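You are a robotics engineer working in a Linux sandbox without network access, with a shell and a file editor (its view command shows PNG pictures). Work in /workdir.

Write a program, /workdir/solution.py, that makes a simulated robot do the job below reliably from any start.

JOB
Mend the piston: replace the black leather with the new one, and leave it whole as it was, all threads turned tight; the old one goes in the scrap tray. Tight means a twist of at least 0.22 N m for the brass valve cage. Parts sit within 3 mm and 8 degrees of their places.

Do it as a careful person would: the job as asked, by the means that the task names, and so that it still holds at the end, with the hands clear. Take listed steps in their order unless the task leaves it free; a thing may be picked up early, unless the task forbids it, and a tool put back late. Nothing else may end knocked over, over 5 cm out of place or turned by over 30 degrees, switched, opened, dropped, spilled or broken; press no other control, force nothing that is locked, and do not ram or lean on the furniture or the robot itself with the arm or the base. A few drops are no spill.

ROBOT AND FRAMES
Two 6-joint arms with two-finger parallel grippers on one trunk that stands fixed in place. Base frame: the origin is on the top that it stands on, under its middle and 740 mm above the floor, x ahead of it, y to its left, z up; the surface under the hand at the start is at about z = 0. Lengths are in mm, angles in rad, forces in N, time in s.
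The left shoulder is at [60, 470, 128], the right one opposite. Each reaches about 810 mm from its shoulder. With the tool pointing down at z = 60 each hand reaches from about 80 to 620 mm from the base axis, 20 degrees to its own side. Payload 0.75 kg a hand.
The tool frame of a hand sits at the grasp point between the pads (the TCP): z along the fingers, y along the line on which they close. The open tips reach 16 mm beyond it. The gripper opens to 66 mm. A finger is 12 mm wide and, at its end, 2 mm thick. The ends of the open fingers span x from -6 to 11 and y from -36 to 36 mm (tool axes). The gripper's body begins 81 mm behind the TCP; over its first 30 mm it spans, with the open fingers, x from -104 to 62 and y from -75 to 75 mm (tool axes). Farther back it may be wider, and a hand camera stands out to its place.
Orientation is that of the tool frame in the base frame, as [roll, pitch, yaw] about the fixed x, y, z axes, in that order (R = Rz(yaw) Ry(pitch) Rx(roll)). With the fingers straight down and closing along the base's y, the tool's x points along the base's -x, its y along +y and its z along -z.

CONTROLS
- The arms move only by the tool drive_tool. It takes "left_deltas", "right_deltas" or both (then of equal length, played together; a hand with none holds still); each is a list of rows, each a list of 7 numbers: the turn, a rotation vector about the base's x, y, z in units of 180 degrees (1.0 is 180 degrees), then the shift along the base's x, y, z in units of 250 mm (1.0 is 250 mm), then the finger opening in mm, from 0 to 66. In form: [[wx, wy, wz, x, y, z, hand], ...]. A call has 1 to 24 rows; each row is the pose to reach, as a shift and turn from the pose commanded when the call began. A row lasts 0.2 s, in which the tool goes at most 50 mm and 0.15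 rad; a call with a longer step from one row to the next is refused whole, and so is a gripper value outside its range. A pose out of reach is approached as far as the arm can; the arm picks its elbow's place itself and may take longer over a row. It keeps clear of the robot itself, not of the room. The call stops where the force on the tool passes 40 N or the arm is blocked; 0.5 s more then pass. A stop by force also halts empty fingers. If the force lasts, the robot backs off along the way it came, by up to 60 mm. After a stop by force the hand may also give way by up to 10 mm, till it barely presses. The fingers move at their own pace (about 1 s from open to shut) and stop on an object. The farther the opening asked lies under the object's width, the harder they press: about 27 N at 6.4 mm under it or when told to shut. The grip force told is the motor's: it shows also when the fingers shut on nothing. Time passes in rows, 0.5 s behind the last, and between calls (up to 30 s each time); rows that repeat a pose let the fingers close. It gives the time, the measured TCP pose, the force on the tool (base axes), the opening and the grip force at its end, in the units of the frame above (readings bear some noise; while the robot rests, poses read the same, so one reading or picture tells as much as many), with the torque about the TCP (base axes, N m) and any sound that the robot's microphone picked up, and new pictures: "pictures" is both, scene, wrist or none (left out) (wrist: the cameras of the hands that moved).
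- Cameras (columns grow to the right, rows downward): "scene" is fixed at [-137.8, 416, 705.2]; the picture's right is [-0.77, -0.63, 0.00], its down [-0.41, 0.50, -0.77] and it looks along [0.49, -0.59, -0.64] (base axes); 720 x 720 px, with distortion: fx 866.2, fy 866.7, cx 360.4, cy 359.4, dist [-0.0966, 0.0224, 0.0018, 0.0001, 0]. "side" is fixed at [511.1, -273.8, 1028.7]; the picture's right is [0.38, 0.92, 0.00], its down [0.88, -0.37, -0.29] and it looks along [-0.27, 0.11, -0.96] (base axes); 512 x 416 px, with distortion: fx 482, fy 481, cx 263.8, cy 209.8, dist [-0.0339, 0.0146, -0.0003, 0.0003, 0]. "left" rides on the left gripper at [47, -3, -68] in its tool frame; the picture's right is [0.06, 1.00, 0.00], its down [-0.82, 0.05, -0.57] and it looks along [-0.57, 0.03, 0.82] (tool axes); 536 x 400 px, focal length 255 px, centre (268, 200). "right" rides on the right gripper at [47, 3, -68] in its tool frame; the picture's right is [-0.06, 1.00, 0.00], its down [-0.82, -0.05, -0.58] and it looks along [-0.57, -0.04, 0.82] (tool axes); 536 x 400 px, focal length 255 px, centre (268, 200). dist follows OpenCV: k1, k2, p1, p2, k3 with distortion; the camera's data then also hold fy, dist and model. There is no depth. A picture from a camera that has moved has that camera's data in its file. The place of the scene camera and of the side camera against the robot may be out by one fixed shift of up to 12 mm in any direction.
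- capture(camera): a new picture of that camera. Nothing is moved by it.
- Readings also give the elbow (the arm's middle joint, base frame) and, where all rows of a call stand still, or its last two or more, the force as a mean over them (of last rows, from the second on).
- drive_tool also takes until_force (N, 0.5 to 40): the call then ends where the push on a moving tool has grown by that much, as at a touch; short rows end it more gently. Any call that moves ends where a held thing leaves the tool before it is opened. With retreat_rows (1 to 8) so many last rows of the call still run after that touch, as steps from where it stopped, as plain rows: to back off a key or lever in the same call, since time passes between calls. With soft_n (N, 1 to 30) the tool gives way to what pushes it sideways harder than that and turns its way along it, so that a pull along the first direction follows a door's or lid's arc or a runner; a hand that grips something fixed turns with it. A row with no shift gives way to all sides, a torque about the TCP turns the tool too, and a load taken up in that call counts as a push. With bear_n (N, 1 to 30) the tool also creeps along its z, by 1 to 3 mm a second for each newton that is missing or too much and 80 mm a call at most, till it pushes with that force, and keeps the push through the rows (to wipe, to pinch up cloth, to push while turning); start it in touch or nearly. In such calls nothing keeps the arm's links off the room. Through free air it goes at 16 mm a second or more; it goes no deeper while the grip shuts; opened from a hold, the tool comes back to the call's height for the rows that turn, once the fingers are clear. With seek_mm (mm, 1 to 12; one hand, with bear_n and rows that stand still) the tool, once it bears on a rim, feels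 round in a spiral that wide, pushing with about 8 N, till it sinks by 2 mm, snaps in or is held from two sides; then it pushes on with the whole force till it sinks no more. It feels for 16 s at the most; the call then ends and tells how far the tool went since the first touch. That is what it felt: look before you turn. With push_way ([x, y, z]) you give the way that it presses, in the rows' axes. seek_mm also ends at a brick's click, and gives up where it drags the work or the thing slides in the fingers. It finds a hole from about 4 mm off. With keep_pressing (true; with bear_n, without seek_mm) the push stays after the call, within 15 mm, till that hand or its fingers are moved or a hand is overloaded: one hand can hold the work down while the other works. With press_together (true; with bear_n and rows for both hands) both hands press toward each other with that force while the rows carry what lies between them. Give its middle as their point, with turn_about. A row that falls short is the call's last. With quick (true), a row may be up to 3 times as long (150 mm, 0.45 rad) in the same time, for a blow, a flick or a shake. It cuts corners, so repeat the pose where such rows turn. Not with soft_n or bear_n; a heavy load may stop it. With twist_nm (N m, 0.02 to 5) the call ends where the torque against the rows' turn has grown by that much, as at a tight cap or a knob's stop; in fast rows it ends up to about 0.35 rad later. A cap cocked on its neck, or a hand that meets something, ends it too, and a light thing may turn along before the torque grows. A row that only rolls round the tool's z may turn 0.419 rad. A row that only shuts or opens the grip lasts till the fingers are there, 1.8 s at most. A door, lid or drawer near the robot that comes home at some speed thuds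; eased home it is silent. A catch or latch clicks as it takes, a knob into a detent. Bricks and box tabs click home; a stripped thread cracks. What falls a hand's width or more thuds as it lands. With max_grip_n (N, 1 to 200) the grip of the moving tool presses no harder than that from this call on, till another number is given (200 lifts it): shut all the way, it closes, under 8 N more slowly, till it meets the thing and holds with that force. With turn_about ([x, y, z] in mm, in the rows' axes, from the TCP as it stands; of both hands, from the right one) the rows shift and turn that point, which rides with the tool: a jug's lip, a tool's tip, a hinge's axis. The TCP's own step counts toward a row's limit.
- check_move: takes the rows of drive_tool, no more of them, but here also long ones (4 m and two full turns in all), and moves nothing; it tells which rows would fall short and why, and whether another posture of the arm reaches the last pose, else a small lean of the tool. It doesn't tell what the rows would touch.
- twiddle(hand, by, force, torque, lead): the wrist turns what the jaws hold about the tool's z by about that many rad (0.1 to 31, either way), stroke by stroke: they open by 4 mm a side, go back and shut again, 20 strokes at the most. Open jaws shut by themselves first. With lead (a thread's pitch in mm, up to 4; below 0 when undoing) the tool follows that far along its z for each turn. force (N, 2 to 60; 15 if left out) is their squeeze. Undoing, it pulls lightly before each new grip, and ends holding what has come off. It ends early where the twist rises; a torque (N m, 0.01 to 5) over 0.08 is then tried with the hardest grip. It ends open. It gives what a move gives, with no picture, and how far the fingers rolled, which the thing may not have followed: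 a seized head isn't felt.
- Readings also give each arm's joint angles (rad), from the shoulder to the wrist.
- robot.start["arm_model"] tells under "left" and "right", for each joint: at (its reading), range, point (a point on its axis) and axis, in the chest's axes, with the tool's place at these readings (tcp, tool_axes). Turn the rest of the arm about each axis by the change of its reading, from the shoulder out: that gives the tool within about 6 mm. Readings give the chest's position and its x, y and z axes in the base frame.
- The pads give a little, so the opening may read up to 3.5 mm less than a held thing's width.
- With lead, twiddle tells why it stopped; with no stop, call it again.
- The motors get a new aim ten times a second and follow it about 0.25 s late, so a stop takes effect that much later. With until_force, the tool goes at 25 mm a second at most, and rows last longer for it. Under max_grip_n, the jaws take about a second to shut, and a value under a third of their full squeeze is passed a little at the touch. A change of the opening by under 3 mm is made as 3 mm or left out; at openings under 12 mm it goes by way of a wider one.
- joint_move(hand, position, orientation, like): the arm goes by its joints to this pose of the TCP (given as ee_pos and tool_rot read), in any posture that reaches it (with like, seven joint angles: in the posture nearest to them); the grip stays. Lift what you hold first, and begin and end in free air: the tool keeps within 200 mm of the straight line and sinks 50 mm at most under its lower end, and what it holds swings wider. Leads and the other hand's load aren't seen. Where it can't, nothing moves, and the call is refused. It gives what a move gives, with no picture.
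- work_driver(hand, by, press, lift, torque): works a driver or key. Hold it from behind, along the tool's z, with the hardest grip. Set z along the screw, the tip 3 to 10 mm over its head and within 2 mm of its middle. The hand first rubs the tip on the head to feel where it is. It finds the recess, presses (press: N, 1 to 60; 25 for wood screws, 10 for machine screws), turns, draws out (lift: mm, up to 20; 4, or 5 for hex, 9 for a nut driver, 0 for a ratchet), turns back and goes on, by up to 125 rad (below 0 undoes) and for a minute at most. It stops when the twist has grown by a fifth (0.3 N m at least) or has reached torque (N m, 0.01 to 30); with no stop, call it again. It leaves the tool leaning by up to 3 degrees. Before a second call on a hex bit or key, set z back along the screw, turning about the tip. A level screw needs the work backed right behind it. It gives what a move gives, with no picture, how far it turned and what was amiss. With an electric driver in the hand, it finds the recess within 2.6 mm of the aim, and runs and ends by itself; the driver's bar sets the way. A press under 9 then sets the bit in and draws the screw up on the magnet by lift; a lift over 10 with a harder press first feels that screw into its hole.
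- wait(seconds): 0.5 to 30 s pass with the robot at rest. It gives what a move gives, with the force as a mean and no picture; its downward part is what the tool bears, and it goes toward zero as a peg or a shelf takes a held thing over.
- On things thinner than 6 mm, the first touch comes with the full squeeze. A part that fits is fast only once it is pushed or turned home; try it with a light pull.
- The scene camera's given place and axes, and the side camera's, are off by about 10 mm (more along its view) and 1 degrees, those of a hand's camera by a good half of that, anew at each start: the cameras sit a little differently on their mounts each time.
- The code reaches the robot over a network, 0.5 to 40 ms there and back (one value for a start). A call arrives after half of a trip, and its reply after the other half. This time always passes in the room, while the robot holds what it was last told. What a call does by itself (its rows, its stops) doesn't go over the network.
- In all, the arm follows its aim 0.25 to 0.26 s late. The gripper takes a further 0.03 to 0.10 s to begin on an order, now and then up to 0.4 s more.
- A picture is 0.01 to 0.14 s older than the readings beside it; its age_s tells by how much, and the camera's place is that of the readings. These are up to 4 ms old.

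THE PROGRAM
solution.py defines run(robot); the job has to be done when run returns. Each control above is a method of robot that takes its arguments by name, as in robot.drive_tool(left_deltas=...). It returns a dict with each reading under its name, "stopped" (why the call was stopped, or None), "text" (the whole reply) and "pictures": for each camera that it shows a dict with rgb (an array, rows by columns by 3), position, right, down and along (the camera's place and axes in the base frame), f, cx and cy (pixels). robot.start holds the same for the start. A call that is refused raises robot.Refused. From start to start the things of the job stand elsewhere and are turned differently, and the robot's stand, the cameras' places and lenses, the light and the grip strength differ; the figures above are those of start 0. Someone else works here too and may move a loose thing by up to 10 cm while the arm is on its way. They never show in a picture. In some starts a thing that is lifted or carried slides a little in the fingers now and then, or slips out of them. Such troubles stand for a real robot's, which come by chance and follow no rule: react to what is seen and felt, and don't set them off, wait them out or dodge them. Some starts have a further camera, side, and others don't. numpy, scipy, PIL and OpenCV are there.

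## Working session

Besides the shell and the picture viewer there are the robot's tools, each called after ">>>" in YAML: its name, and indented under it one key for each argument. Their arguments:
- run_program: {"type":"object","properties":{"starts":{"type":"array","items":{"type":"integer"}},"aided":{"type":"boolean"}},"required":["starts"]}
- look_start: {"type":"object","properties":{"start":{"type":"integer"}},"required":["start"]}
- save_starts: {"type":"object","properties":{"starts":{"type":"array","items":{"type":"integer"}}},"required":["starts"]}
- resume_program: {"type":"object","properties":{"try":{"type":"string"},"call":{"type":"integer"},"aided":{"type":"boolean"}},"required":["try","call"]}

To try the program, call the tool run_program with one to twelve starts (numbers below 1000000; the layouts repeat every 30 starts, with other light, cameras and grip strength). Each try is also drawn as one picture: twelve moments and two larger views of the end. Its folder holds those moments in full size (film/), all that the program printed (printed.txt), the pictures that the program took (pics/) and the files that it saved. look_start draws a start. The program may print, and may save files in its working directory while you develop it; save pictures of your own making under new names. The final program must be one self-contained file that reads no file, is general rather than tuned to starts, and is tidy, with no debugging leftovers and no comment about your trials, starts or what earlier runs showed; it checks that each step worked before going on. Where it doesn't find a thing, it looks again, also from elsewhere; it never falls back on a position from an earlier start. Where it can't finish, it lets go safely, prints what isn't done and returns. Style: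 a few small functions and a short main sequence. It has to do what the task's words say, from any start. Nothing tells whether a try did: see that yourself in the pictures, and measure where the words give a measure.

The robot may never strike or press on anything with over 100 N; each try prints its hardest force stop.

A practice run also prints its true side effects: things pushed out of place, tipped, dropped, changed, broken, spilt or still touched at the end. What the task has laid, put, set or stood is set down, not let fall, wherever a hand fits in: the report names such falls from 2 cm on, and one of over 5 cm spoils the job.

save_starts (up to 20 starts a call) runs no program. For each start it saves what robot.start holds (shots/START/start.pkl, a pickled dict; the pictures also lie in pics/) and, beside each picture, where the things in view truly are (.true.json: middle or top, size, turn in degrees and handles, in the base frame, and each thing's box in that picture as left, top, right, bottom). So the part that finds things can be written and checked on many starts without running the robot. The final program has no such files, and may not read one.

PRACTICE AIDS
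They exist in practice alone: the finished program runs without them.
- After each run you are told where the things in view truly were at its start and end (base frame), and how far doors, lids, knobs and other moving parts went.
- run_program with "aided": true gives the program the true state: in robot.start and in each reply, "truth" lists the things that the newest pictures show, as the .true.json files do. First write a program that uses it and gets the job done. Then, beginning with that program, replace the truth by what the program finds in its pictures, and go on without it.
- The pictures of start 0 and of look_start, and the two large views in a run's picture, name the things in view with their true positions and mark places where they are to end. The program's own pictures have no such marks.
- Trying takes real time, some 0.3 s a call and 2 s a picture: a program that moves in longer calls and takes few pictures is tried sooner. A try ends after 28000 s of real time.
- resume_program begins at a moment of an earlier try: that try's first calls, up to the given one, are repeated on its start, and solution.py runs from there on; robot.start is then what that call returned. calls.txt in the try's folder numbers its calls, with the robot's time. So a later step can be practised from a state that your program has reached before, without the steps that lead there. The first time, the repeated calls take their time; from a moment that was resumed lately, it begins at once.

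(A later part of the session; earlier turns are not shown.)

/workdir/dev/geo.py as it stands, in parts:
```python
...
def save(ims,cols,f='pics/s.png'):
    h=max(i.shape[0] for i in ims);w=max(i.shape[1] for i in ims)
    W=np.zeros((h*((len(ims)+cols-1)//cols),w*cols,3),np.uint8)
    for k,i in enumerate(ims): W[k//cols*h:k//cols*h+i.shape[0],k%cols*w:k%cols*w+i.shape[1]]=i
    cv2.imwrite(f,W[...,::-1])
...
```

```bash
cd /workdir; cat dev/fing2.py dev/blk.py dev/blk2.py dev/fric.py dev/e6.py
```

```text
import sys; sys.path.insert(0,'dev')
from geo import *
def fingers(p,w):
    xa,ya,ux,uy,ix,iy=p; E=[]
    for s in(-1,1):
        A=np.array([xa,s*(w/2+ya),16]);B=np.array([-xa,s*w/2,16]);A0=np.array([xa,s*w/2,16])
        E+=[seg(A+np.array([ux,s*uy,-1])*1,A+np.array([ux,s*uy,-1])*25,20)[::-s]*[1,1,1,-s,-s,-s],seg(A0+[-1,0,0],B+[1,0,0],8)*[1,1,1,s,s,s],seg(B+np.array([ix,s*iy,-1])*2,B+np.array([ix,s*iy,-1])*45,20)*[1,1,1,s,s,s]]
    return np.vstack(E)
p0=np.array([5.015,1.276,0.2,0.454,-0.361,0.102])
def coarse(v,E):
    uv=v.proj(E[:,:3]); t=v.proj(E[:,:3]+0.1*E[:,3:])-uv; t/=np.linalg.norm(t,axis=1)[:,None]; n=np.c_[-t[:,1],t[:,0]]
    g=np.stack(np.meshgrid(np.arange(-16,16.1,1),np.arange(-16,16.1,1),np.arange(-34,30,2.)),-1).reshape(-1,3)@v.M
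    best=[]
    for G in np.array_split(g,4):
        u=v.proj(E[None,::2,:3]+G[:,None])
        d=(v.at(u+2.5*n[::2])-v.at(u-2.5*n[::2])).mean(2)
        best.append(np.clip(d,-0.3,0.6).mean(1))
    best=np.concatenate(best); return g[best.argmax()],best.max()
def place(E,x):
    E=E.copy(); E[:,:3]=(E[:,:3]-[0,0,16])@rot(x[3:6]).T+[0,0,16]+x[:3]; return E
X=[];V=[];ims=[]
for s in range(30):
    d=pickle.load(open(f'shots/{s}/start.pkl','rb'))
    for h in('left','right'):
        v=toolview(d['pictures'][h],h=='right'); E=fingers(p0,66)
        t,sc=coarse(v,E)
        x,r=fit([v],lambda x,i:place(E,x),[*t,0,0,0],np.array([5,5,5,.01,.01,.01]),reaches=(5,3,2,2))
        X.append(x);V.append(v)
        if s<10 or s==20: print(s,h,'%.2f'%sc,v.M@x[:3],np.degrees(x[3:]),'%.2f'%np.abs(r).mean())
X=np.array(X); print(X.mean(0),np.degrees(X[:,3:].mean(0)),X.std(0),np.degrees(X[:,3:].std(0)))
print(np.sort([ (v.M@x[:3])[2] for v,x in zip(V,X)]))
n=14
def model(x,i): return place(fingers(x[:6],66),x[6+6*i:12+6*i])
x0=np.r_[p0,(X[:n]*[1,1,1,0,0,0]).ravel()]
x,r=fit(V[:n],model,x0,np.r_[1,1,.2,.2,.2,.2,np.tile([5,5,5,.01,.01,.01],n)],reaches=(4,3,2,2)); np.set_printoptions(precision=3);print(x[:6],np.abs(r).mean(),np.degrees(x[6:].reshape(-1,6)[:,3:].mean(0)),np.degrees(x[6:].reshape(-1,6)[:,3:].std(0)))
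import sys; sys.path.insert(0,'dev')
from geo import *
def poly(P,n): return np.vstack([seg(P[i-1],P[i],n) for i in range(len(P))])
L=pickle.load(open('runs/003_start0/log.pkl','rb'))
idx=[1,2,3,4,5,6,7]
V=[View(L[i]['pic']) for i in idx]
for v,i in zip(V,idx): v.C=v.C-L[i]['R']@[-3.3,3.6,-1]
P=np.array([295,-120,0.])
def shape(p):
    a,b,h,af,rh,ri=p
    top=poly([(a,b,h),(-a,b,h),(-a,-b,h),(a,-b,h)],24)
    hexa=poly([(af/np.sqrt(3)*np.cos(k*np.pi/3),af/np.sqrt(3)*np.sin(k*np.pi/3),160.8) for k in range(6)],6)
    return np.vstack([top,hexa,circ(rh,160.8,20),circ(28,86,48),circ(ri,86,48)])
def place(E,x):
    R=rot(x[3:6]); return np.c_[(E[:,:3]-[0,0,100])@R.T+[0,0,100]+P+x[:3],E[:,3:]@R.T]
def model(x,i): return place(shape(x[:6]),x[6+6*i:12+6*i])
def vis(x,i,E):
    v=V[i]; Q=E[:,:3]; t=np.linspace(0.01,0.8,100)[None,:,None]
    S=Q[:,None]+(v.C-Q)[:,None]*t-P-x[6+6*i:9+6*i]; r=np.hypot(S[...,0],S[...,1]); z=S[...,2]
    return ~(((r<23.5)&(z<143))|((r<19)&(z<159.5))|((r<29)&(z<84)&(z>36))).any(1)
x0=np.r_[50,65,32,32,5.5,25,np.zeros(6*len(V))]
x,r=fit(V,model,x0,np.r_[5,5,5,2,2,2,np.tile([5,5,5,.03,.03,.03],len(V))],reaches=(14,10,6,4,3,2,2),vis=vis)
print(x[:6],np.abs(r).mean()); X=x[6:].reshape(-1,6); print(np.c_[X[:,:3],np.degrees(X[:,3:])])
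save([draw(v,[model(x,i)[vis(x,i,model(x,i))]],3,(150,0,390,220)) for i,v in enumerate(V) if i in(1,2,3,4)],2)
import sys; sys.path.insert(0,'dev')
from geo import *
src=open('dev/fing2.py').read().split("X=[];V=[]")[0]; exec(src)
p0=np.array([4.96,1.66,0.199,0.436,-0.353,0.095])
def poly(P,n): return np.vstack([seg(P[i-1],P[i],n) for i in range(len(P))])
def shape(p):
    a,b,h,af,rh,ri=p
    top=poly([(a,b,h),(-a,b,h),(-a,-b,h),(a,-b,h)],24)
    hexa=poly([(af/np.sqrt(3)*np.cos(k*np.pi/3),af/np.sqrt(3)*np.sin(k*np.pi/3),160.8) for k in range(6)],6)
    return np.vstack([top,hexa,circ(rh,160.8,20),circ(ri,86,48)])
def place2(E,x):
    R=rot(x[3:6]); return np.c_[(E[:,:3]-[0,0,160])@R.T+[0,0,160]+P+x[:3],E[:,3:]@R.T]
S0=shape([44.8,59.8,30,31.2,5.7,25.6])
for st in map(int,sys.argv[1:]):
    L=pickle.load(open(f'runs/009_start{st}/log.pkl','rb'))
    P=np.array([t['centre'] for t in L[3]['truth'] if t['name']=='piston body'][0]);P[2]=0
    tv=toolview(L[3]['pic']);E=fingers(p0,66);t,sc=coarse(tv,E)
    xf,r=fit([tv],lambda x,i:place(E,x),[*t,0,0,0],np.array([5,5,5,.004,.004,.004]),reaches=(5,3,2,2))
    Rm=rot(xf[3:]); C=Rm.T@(tv.C-[0,0,16]-xf[:3])+[3.3,0,16]; M=tv.M@Rm
    print('start',st,P,'cam',C,np.degrees(xf[3:]))
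    prev=None
    for i,l in enumerate(L):
        if l['tag'] not in('high','yaw','fric'):continue
        v=View(l['pic']); v.C=l['p']+l['R']@C; v.M=M@l['R'].T
        def vis(x,i,E):
            Q=E[:,:3]; t=np.linspace(0.01,0.8,100)[None,:,None]
            S=Q[:,None]+(v.C-Q)[:,None]*t-P-x[:3]; r=np.hypot(S[...,0],S[...,1]); z=S[...,2]
            return ~(((r<23.5)&(z<143))|((r<19)&(z<154))|((r<29)&(z<80)&(z>36))).any(1)
        best=None
        rng=np.random.default_rng(0)
        for k in range(25 if prev is None else 3):
            x0=(np.zeros(6) if prev is None else prev)+(k>0)*rng.normal(size=6)*np.array([4,4,3,.04,.04,.04])*(1 if prev is None else .3)
            x,r=fit([v],lambda x,i:place2(S0,x),x0,np.array([5,5,5,.03,.03,.03]),reaches=(10,6,4,3,2,2),vis=vis)
            tt,n,w=match(v,place2(S0,x),2); sc=(w*np.exp(-((v.proj(place2(S0,x)[:,:3])-tt)**2).sum(1))).mean()
            if best is None or sc>best[0]: best=(sc,x)
        prev=x=best[1]
        print('  ',l['tag'],'z %.0f yaw %4.0f'%(l['p'][2],Rot.from_matrix(l['R']@np.diag([-1,1,-1])).as_euler('zyx',degrees=True)[0]),x[:3],np.degrees(x[3:]),'%.2f'%best[0])
import pickle,numpy as np,sys
from scipy.spatial.transform import Rotation as Rot
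np.set_printoptions(precision=2,suppress=True,linewidth=200)
J6=[0,1,3,4,5,6]
class Kin:
    def __init__(s,m,chest):
        s.at=np.array(m['at'])[J6]; s.pt=np.array(m['point'])[J6]+chest; s.ax=np.array(m['axis'])[J6]; s.ax/=np.linalg.norm(s.ax,axis=1)[:,None]
        s.tcp=np.array(m['tcp'])+chest; s.R=Rot.from_matrix(np.array(m['tool_axes']).T).as_matrix()
    def fk(s,q):
        R=np.eye(3);t=np.zeros(3);P=[];A=[]
        for i in range(6):
            P.append(R@s.pt[i]+t);A.append(R@s.ax[i])
            r=Rot.from_rotvec(s.ax[i]*(q[i]-s.at[i])).as_matrix()
            t=t+R@(s.pt[i]-r@s.pt[i]);R=R@r
        p=R@s.tcp+t
        J=np.vstack([np.cross(A,p-np.array(P)).T,np.array(A).T])
        return p,R@s.R,J
    def ik(s,p,R,q):
        q=q.copy()
        for i in range(20):
            a,B,J=s.fk(q); q+=np.linalg.solve(J,np.r_[p-a,Rot.from_matrix(R@B.T).as_rotvec()])
        return q
if __name__=='__main__':
  for st in (0,1,3,4,6,11,15,20):
    D=pickle.load(open(f'runs/009_start{st}/mov.pkl','rb')); S=D['start']
    K=Kin(S['arm_model']['right'],np.array([0,0,128.]))
    pc=np.array(S['right_ee_pos']);Rc=Rot.from_euler('xyz',S['right_tool_rot']).as_matrix()
    E=[];T=[];Q=[];err=[]
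    for m in D['mov']:
        if m['h']!='right':continue
        pc=pc+m['dp'];Rc=Rot.from_rotvec(m['rv']).as_matrix()@Rc
        q=m['q'][J6]; p,R,J=K.fk(q); err.append(np.r_[p-m['p'],np.degrees(Rot.from_matrix(R@m['R'].T).as_rotvec())])
        qm=K.ik(m['p'],m['R'],q); qc=K.ik(pc,Rc,q)
        tau=-(J[:3].T@m['F']/1000+J[3:].T@m['T'])
        E.append((qc-qm)*1000);T.append(tau);Q.append(qm)
    E=np.array(E);T=np.array(T);Q=np.array(Q)
    print('start',st,'fk err',np.abs(err).max(0))
    sl=slice(17,-7)
    if st==0:
        for e,t,dq in zip(E[sl][:14],T[sl],np.diff(Q,axis=0)[16:]): print(e,t,dq*1000)
    for j in range(6):
        k,b=np.polyfit(T[sl,j],E[sl,j],1); 
        print('  j',j,'mrad/Nm %.1f off %.1f res %.2f'%(k,b,np.std(E[sl,j]-k*T[sl,j]-b)),'tau %.2f %.2f'%(np.percentile(T[sl,j],10),np.percentile(T[sl,j],90)),'e %.1f %.1f'%(np.percentile(E[sl,j],10),np.percentile(E[sl,j],90))) if st in(0,1,4,11) else 0
def run(robot):
    a=Arm(robot,'right'); l=Arm(robot,'left')
    P=np.array([t['centre'] for t in things(robot.start) if t['name']=='piston body'][0]); P[2]=0
    L=np.array([t['centre'] for t in things(robot.start) if t['name']=='new leather' and t['centre'][2]<30][0]); L[2]=0
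    l.goto([280,400,300],DOWN,it=1); l.snap('left')
    a.goto([200,-250,340],DOWN,it=1); a.snap('survey')
    a.goto([120,-200,380],Ry(0.4)@DOWN,it=1); a.snap('survey')
    a.goto(P+[-30,0,260],DOWN,it=1); a.snap('high')
    a.delta(grip=0); a.snap('shut'); a.delta(grip=66)
    for yaw in (0,-60,60,120,0):
        a.goto(P+[0,0,185],Y(yaw),it=2); a.snap('yaw')
    a.goto(P+[-70,0,120],Y(0),it=1) if 0 else None
    a.goto(P+[0,0,230],Y(0),it=2); a.snap('fric')
    rng=np.random.default_rng(1)
    for i in range(12):
        d=rng.normal(size=3)*8; r=rng.normal(size=3)*0.03
        a.delta(d,r,n=3); 
        if i<4: a.snap('fric')
        a.delta(-d,-r,n=3)
    for d in (30,-30,-30,30):
        a.delta([0,0,d],n=4); a.snap('fric')
    a.goto(L+[0,0,230],Y(0),it=1); a.snap('leather')
    yaw=np.degrees(np.arctan2(*(L-P)[1::-1])); yaw=yaw+360 if yaw<-100 else yaw
    yaw=float(np.clip(yaw,-100,180))
    a.goto(L+[0,0,230],Y(yaw/2),it=1)
    a.goto(L+[0,0,230],Y(yaw),it=1)
    a.goto(L+[0,0,140],Y(yaw),it=2); a.snap('leather')
    a.goto(L+[0,0,70],Y(yaw),it=2); a.snap('leather')
    pickle.dump(dict(mov=MOV,start={k:v for k,v in robot.start.items() if k!='pictures'}),open('mov.pkl','wb'))
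```

View /workdir/start0/pics/000_scene.png

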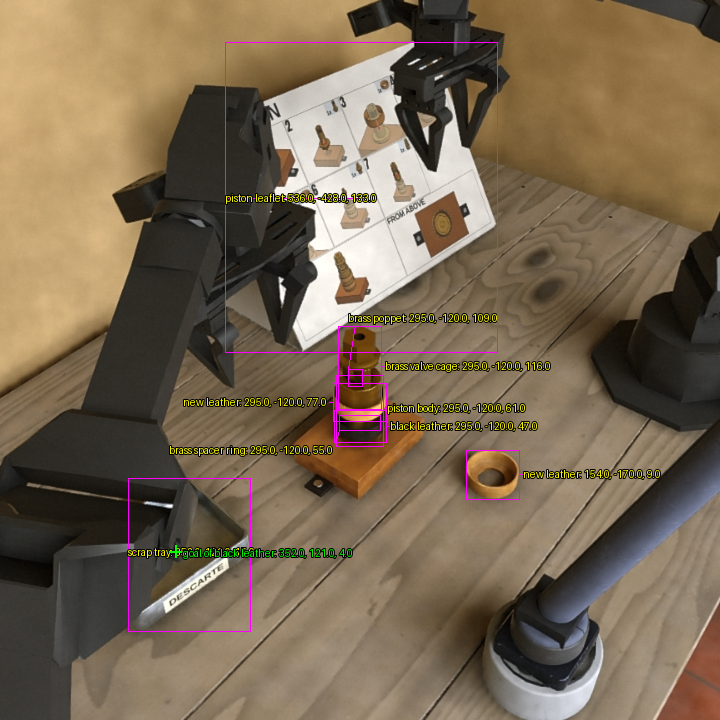

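```bash
cd /workdir; ls runs/008_start0 runs/008_start0/pics | head -60; cat shots/0/pics/*scene*.true.json | head -150; cat dev/e5.py
```

```text
runs/008_start0:
calls.txt
film
film.png
log.pkl
pics
printed.txt
solution.py

runs/008_start0/pics:
161_scene.json
161_scene.png
167_right.json
167_right.png
171_right.json
171_right.png
173_right.json
173_right.png
176_right.json
176_right.png
178_right.json
178_right.png
180_right.json
180_right.png
182_right.json
182_right.png
185_right.json
185_right.png
190_right.json
190_right.png
193_right.json
193_right.png
200_right.json
200_right.png
204_right.json
204_right.png
206_right.json
206_right.png
208_right.json
208_right.png
210_right.json
210_right.png
213_right.json
213_right.png
215_right.json
215_right.png
218_right.json
218_right.png
222_right.json
222_right.png
226_right.json
226_right.png
232_right.json
232_right.png
236_right.json
236_right.png
239_right.json
239_right.png
241_right.json
241_right.png
{"time_s": 0.0, "things": [{"name": "piston body", "centre": [295.0, -120.0, 61.0], "size": [52.0, 52.0, 90.0], "yaw": -90.0, "tilt": 0, "foot_top_z": [16.0, 106.0], "box": [336, 375, 383, 446]}, {"name": "new leather", "centre": [154.0, -170.0, 9.0], "size": [56.0, 56.0, 18.0], "yaw": 58.0, "tilt": 0, "foot_top_z": [0.0, 18.0], "box": [466, 450, 519, 499]}, {"name": "brass spacer ring", "centre": [295.0, -120.0, 55.0], "size": [45.0, 45.0, 26.0], "yaw": -90.0, "tilt": 0, "foot_top_z": [42.0, 68.0], "box": [339, 415, 380, 430]}, {"name": "new leather", "centre": [295.0, -120.0, 77.0], "size": [56.0, 56.0, 18.0], "yaw": -90.0, "tilt": 0, "foot_top_z": [68.0, 86.0], "box": [333, 383, 386, 421]}, {"name": "brass poppet", "centre": [295.0, -120.0, 109.0], "size": [25.0, 25.0, 36.0], "yaw": -90.0, "tilt": 0, "foot_top_z":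 [91.0, 128.0], "box": [348, 369, 362, 386]}, {"name": "brass valve cage", "centre": [295.0, -120.0, 116.0], "size": [45.0, 45.0, 89.0], "yaw": -90.0, "tilt": 0, "foot_top_z": [72.0, 161.0], "box": [338, 326, 381, 409]}, {"name": "black leather", "centre": [295.0, -120.0, 47.0], "size": [56.0, 56.0, 18.0], "yaw": -90.0, "tilt": 0, "foot_top_z": [38.0, 56.0], "box": [334, 410, 386, 442]}, {"name": "scrap tray", "top": [352.0, 121.0, 4.0], "size": [100.0, 130.0], "yaw": -7.0}, {"name": "scrap tray", "centre": [352.0, 121.0, 15.0], "size": [140.0, 110.0, 30.0], "yaw": -97.0, "tilt": 0, "foot_top_z": [0.0, 30.0], "box": [128, 478, 250, 631]}, {"name": "piston leaflet", "centre": [536.0, -428.0, 133.0], "size": [420.0, 193.0, 265.0], "yaw": -95.0, "tilt": 0, "foot_top_z": [0.0, 265.0], "box": [225, 42, 497, 352]}]}def run(robot):
    a=Arm(robot,'right'); l=Arm(robot,'left')
    P=np.array([294.5,-120.5,0.])
    a.delta([0,0,80],grip=66)
    for k,(z,spot,zt) in enumerate([(90,(200,-280),22),(72,(150,-250),30),(60,(200,10),22)]):
        a.goto([P[0],P[1],180],Y(0),it=2,grip=66)
        a.goto([P[0],P[1],z+30],Y(0),it=2); a.snap('pre')
        a.goto([P[0],P[1],z],Y(0),it=3); a.show('at'); a.snap('at')
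        a.delta(grip=0,max_grip_n=10); a.show('grip'); pt(a.snap('grip'))
        for i in range(4):
            a.delta([0,0,(158-z)/4],n=6); a.show('lift')
            pt(a.snap('lift'),['poppet','body',['new l','ring','black'][k]])
        a.goto([P[0],P[1],190],Y(0),it=1)
        a.goto([spot[0],spot[1],190],Y(0),it=1); a.snap('carry')
        a.goto([spot[0],spot[1],zt+15],Y(0),it=2); a.show('low')
        a.delta([0,0,-30],n=15,until_force=6); a.show('touch'); pt(a.snap('touch'),[['new l','ring','black'][k]])
        a.delta(grip=66)
        a.delta([0,0,40]); a.snap('down')
        a.delta([0,0,130])
    a.goto([P[0]-50,P[1],180],Y(0),it=2); a.snap('stem')
    a.goto([P[0]-60,P[1],100],Y(0),it=2); pt(a.snap('stem'))
    a.goto([P[0]-70,P[1],60],Ry(-0.5)@Y(0),it=2); a.snap('stem')
    a.snap('scene','scene')
```

```bash
cd /workdir; cat dev/sheet.py; python3 - <<'E'
import pickle,cv2,numpy as np
L=pickle.load(open('runs/008_start0/log.pkl','rb'))
ims=[]
for i,l in enumerate(L):
    if l['cam']=='scene':continue
    im=l['pic']['rgb'].copy()
    cv2.putText(im,'%d %s z%.0f'%(i,l['tag'],l['p'][2]),(5,390),0,0.7,(255,255,0),2); ims.append(im)
print(len(ims))
import sys; sys.path.insert(0,'dev')
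from geo import save
save(ims[:12],4,'pics/a.png'); save(ims[12:24],4,'pics/b.png'); save(ims[24:],4,'pics/c.png')
E
```

```text
import sys,glob
from PIL import Image, ImageDraw
def sheet(files,out,cols=3,scale=1.0,crop=None):
    ims=[]
    for f in files:
        im=Image.open(f).convert('RGB')
        if crop: im=im.crop(crop)
        im=im.resize((int(im.width*scale),int(im.height*scale)),Image.LANCZOS)
        ImageDraw.Draw(im).text((3,3),f.split('/')[-1],fill=(255,255,0)); ims.append(im)
    w=max(i.width for i in ims);h=max(i.height for i in ims)
    W=Image.new('RGB',(w*cols,h*((len(ims)+cols-1)//cols)))
    for i,im in enumerate(ims): W.paste(im,((i%cols)*w,(i//cols)*h))
    W.save(out)
if __name__=='__main__':
    sheet(sys.argv[4:],sys.argv[1],int(sys.argv[2]),float(sys.argv[3]))
33
```

View /workdir/pics/a.png

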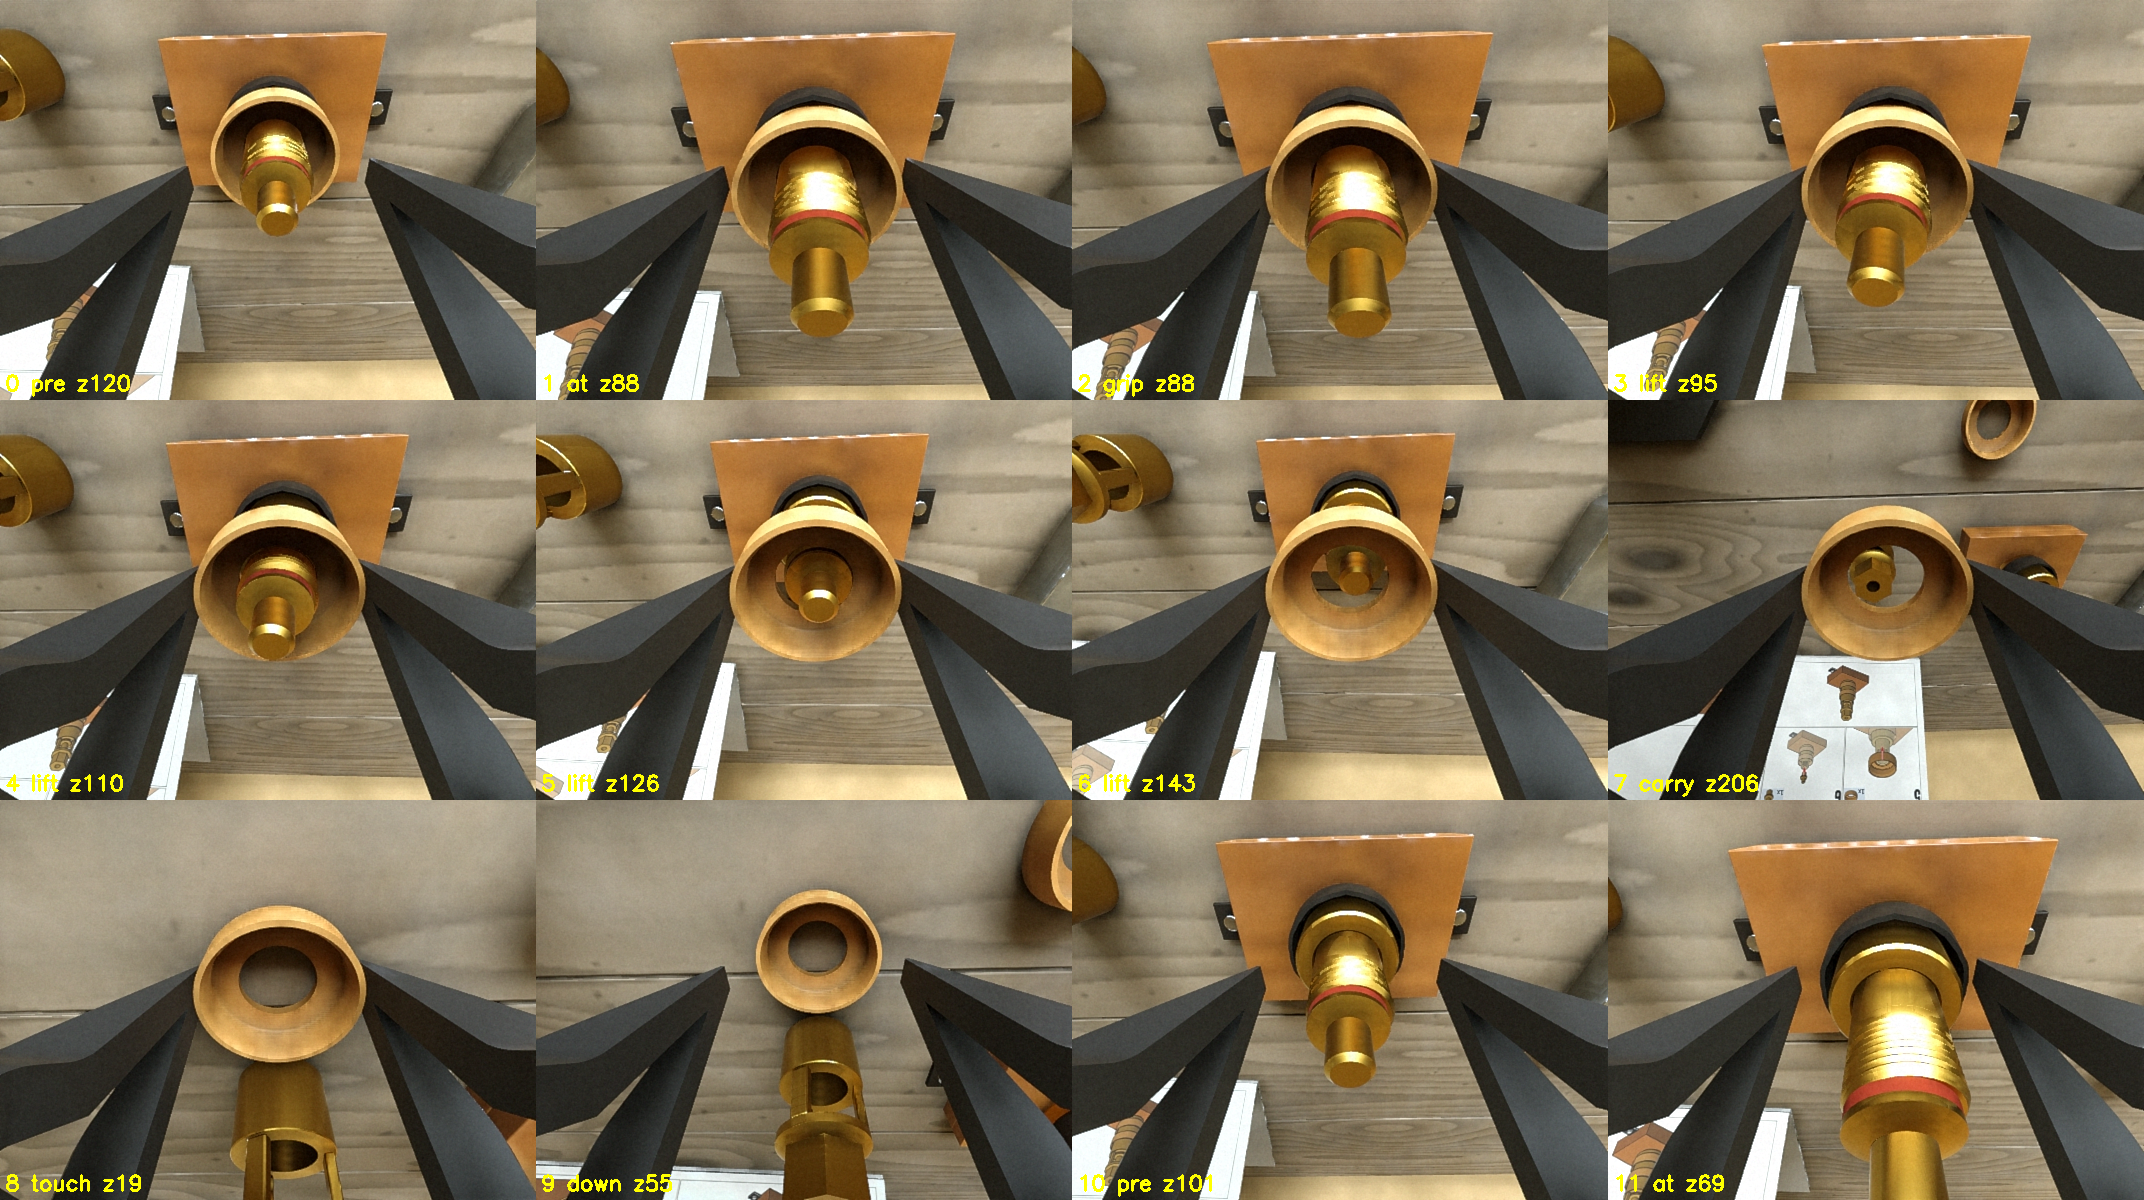

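View /workdir/pics/b.png

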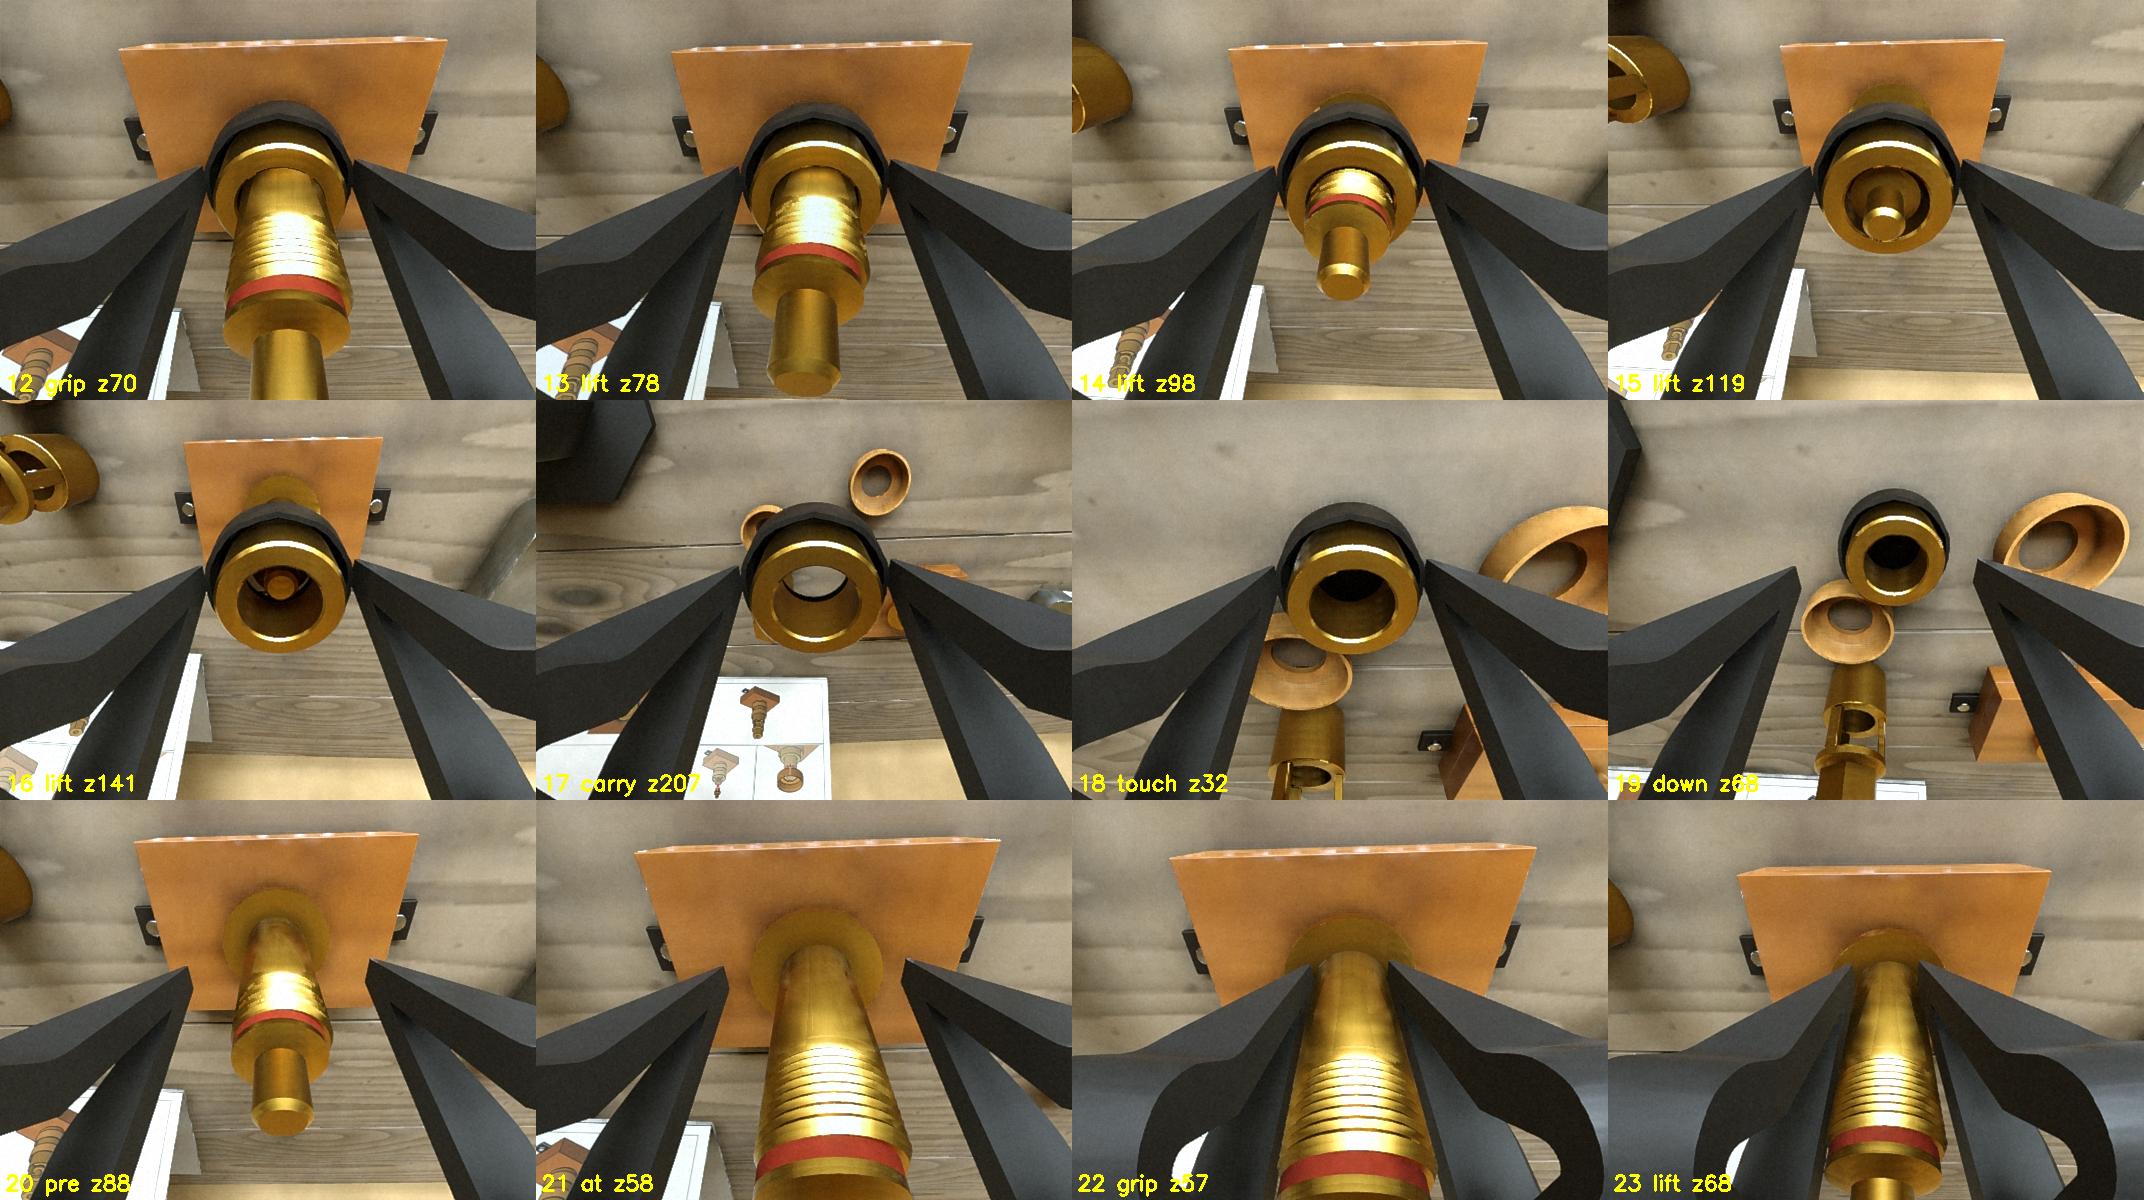

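View /workdir/pics/c.png

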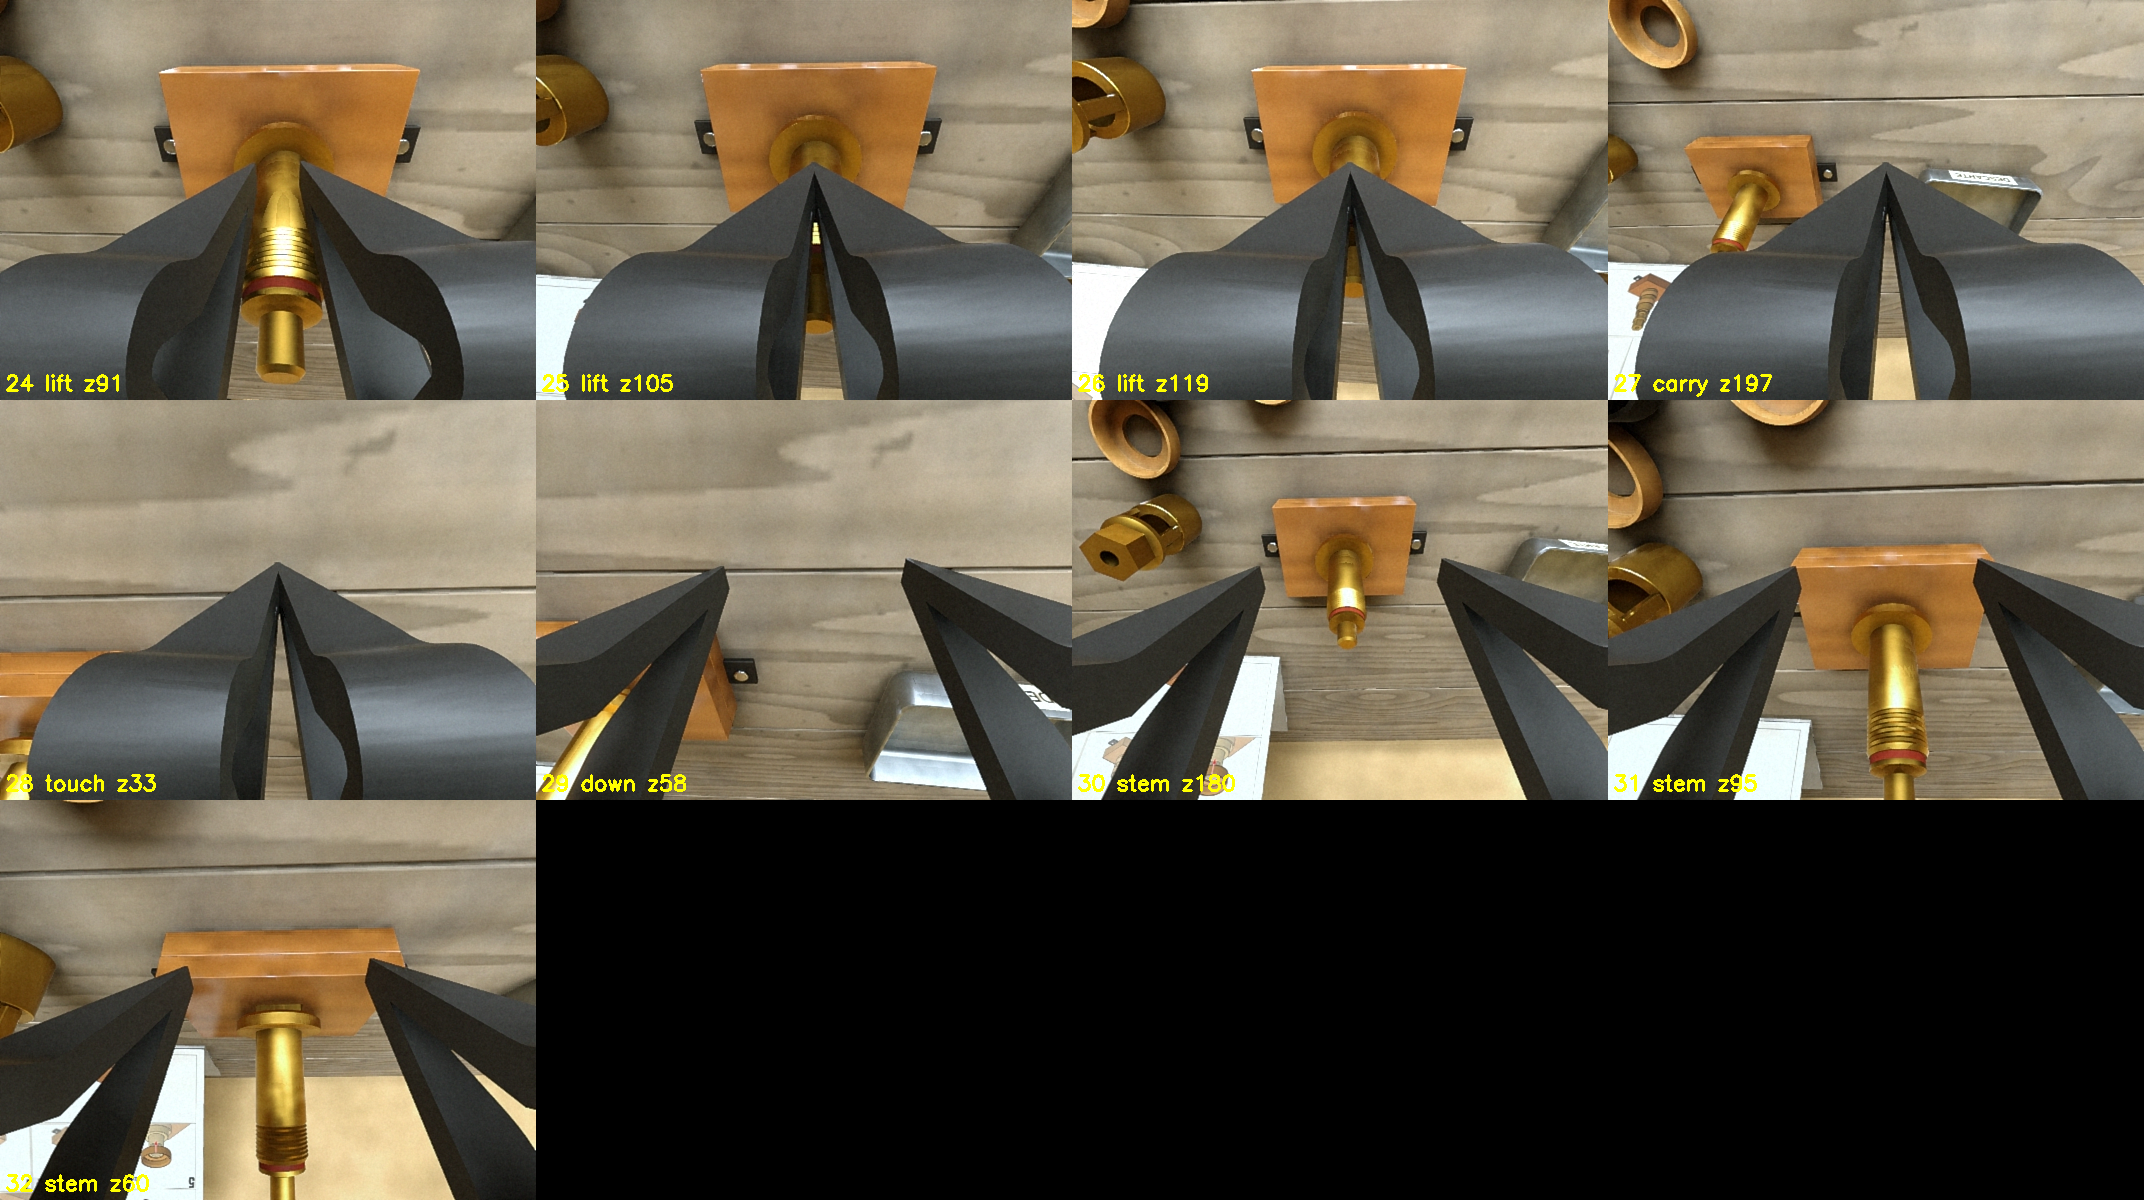

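```bash
cd /workdir; python3 - <<'E'
import pickle,cv2,numpy as np,json,glob
import sys; sys.path.insert(0,'dev')
from geo import save
ims=[]
for s in (0,1,3,4,6,11,15,20):
    L=pickle.load(open(f'runs/009_start{s}/log.pkl','rb'))
    ims+=[L[0]['pic']['rgb'],L[2]['pic']['rgb']]
save(ims,4,'pics/a.png')
W=np.full((1000,1800,3),255,np.uint8)
for s in range(30):
    T=json.load(open(glob.glob(f'shots/{s}/pics/*scene*.true.json')[0]))['things']
    for f in glob.glob(f'shots/{s}/pics/*.true.json'): T+=json.load(open(f))['things']
    ox,oy=(s%8)*225,(s//8)*250
    P=lambda x,y:(int(ox+80-y*0.18),int(oy+190-x*0.18))
    cv2.putText(W,str(s),(ox+5,oy+20),0,0.6,(0,0,0),1)
    cv2.circle(W,P(0,0),9,(0,0,0));cv2.circle(W,P(60,-470),20,(0,0,0));cv2.circle(W,P(60,-470),106,(200,200,200))
    for t in T:
        if 'centre' not in t: continue
        x,y,z=t['centre']
        if t['name']=='new leather' and z<30: cv2.circle(W,P(x,y),5,(255,120,0),-1)
        if t['name'] in('scrap tray','piston leaflet','piston body'):
            a,b=t['size'][:2] if t['name']!='piston body' else (120,90); c,sn=np.cos(np.radians(t['yaw'])),np.sin(np.radians(t['yaw']))
            cv2.polylines(W,[np.array([P(x+c*i*a/2-sn*j*b/2,y+sn*i*a/2+c*j*b/2) for i,j in((1,1),(-1,1),(-1,-1),(1,-1))])],True,(0,0,255) if 'leaf' in t['name'] else (255,0,0) if 'body' in t['name'] else (0,130,0))
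cv2.imwrite('pics/b.png',W[...,::-1])
E
```

```text
(no output)
```

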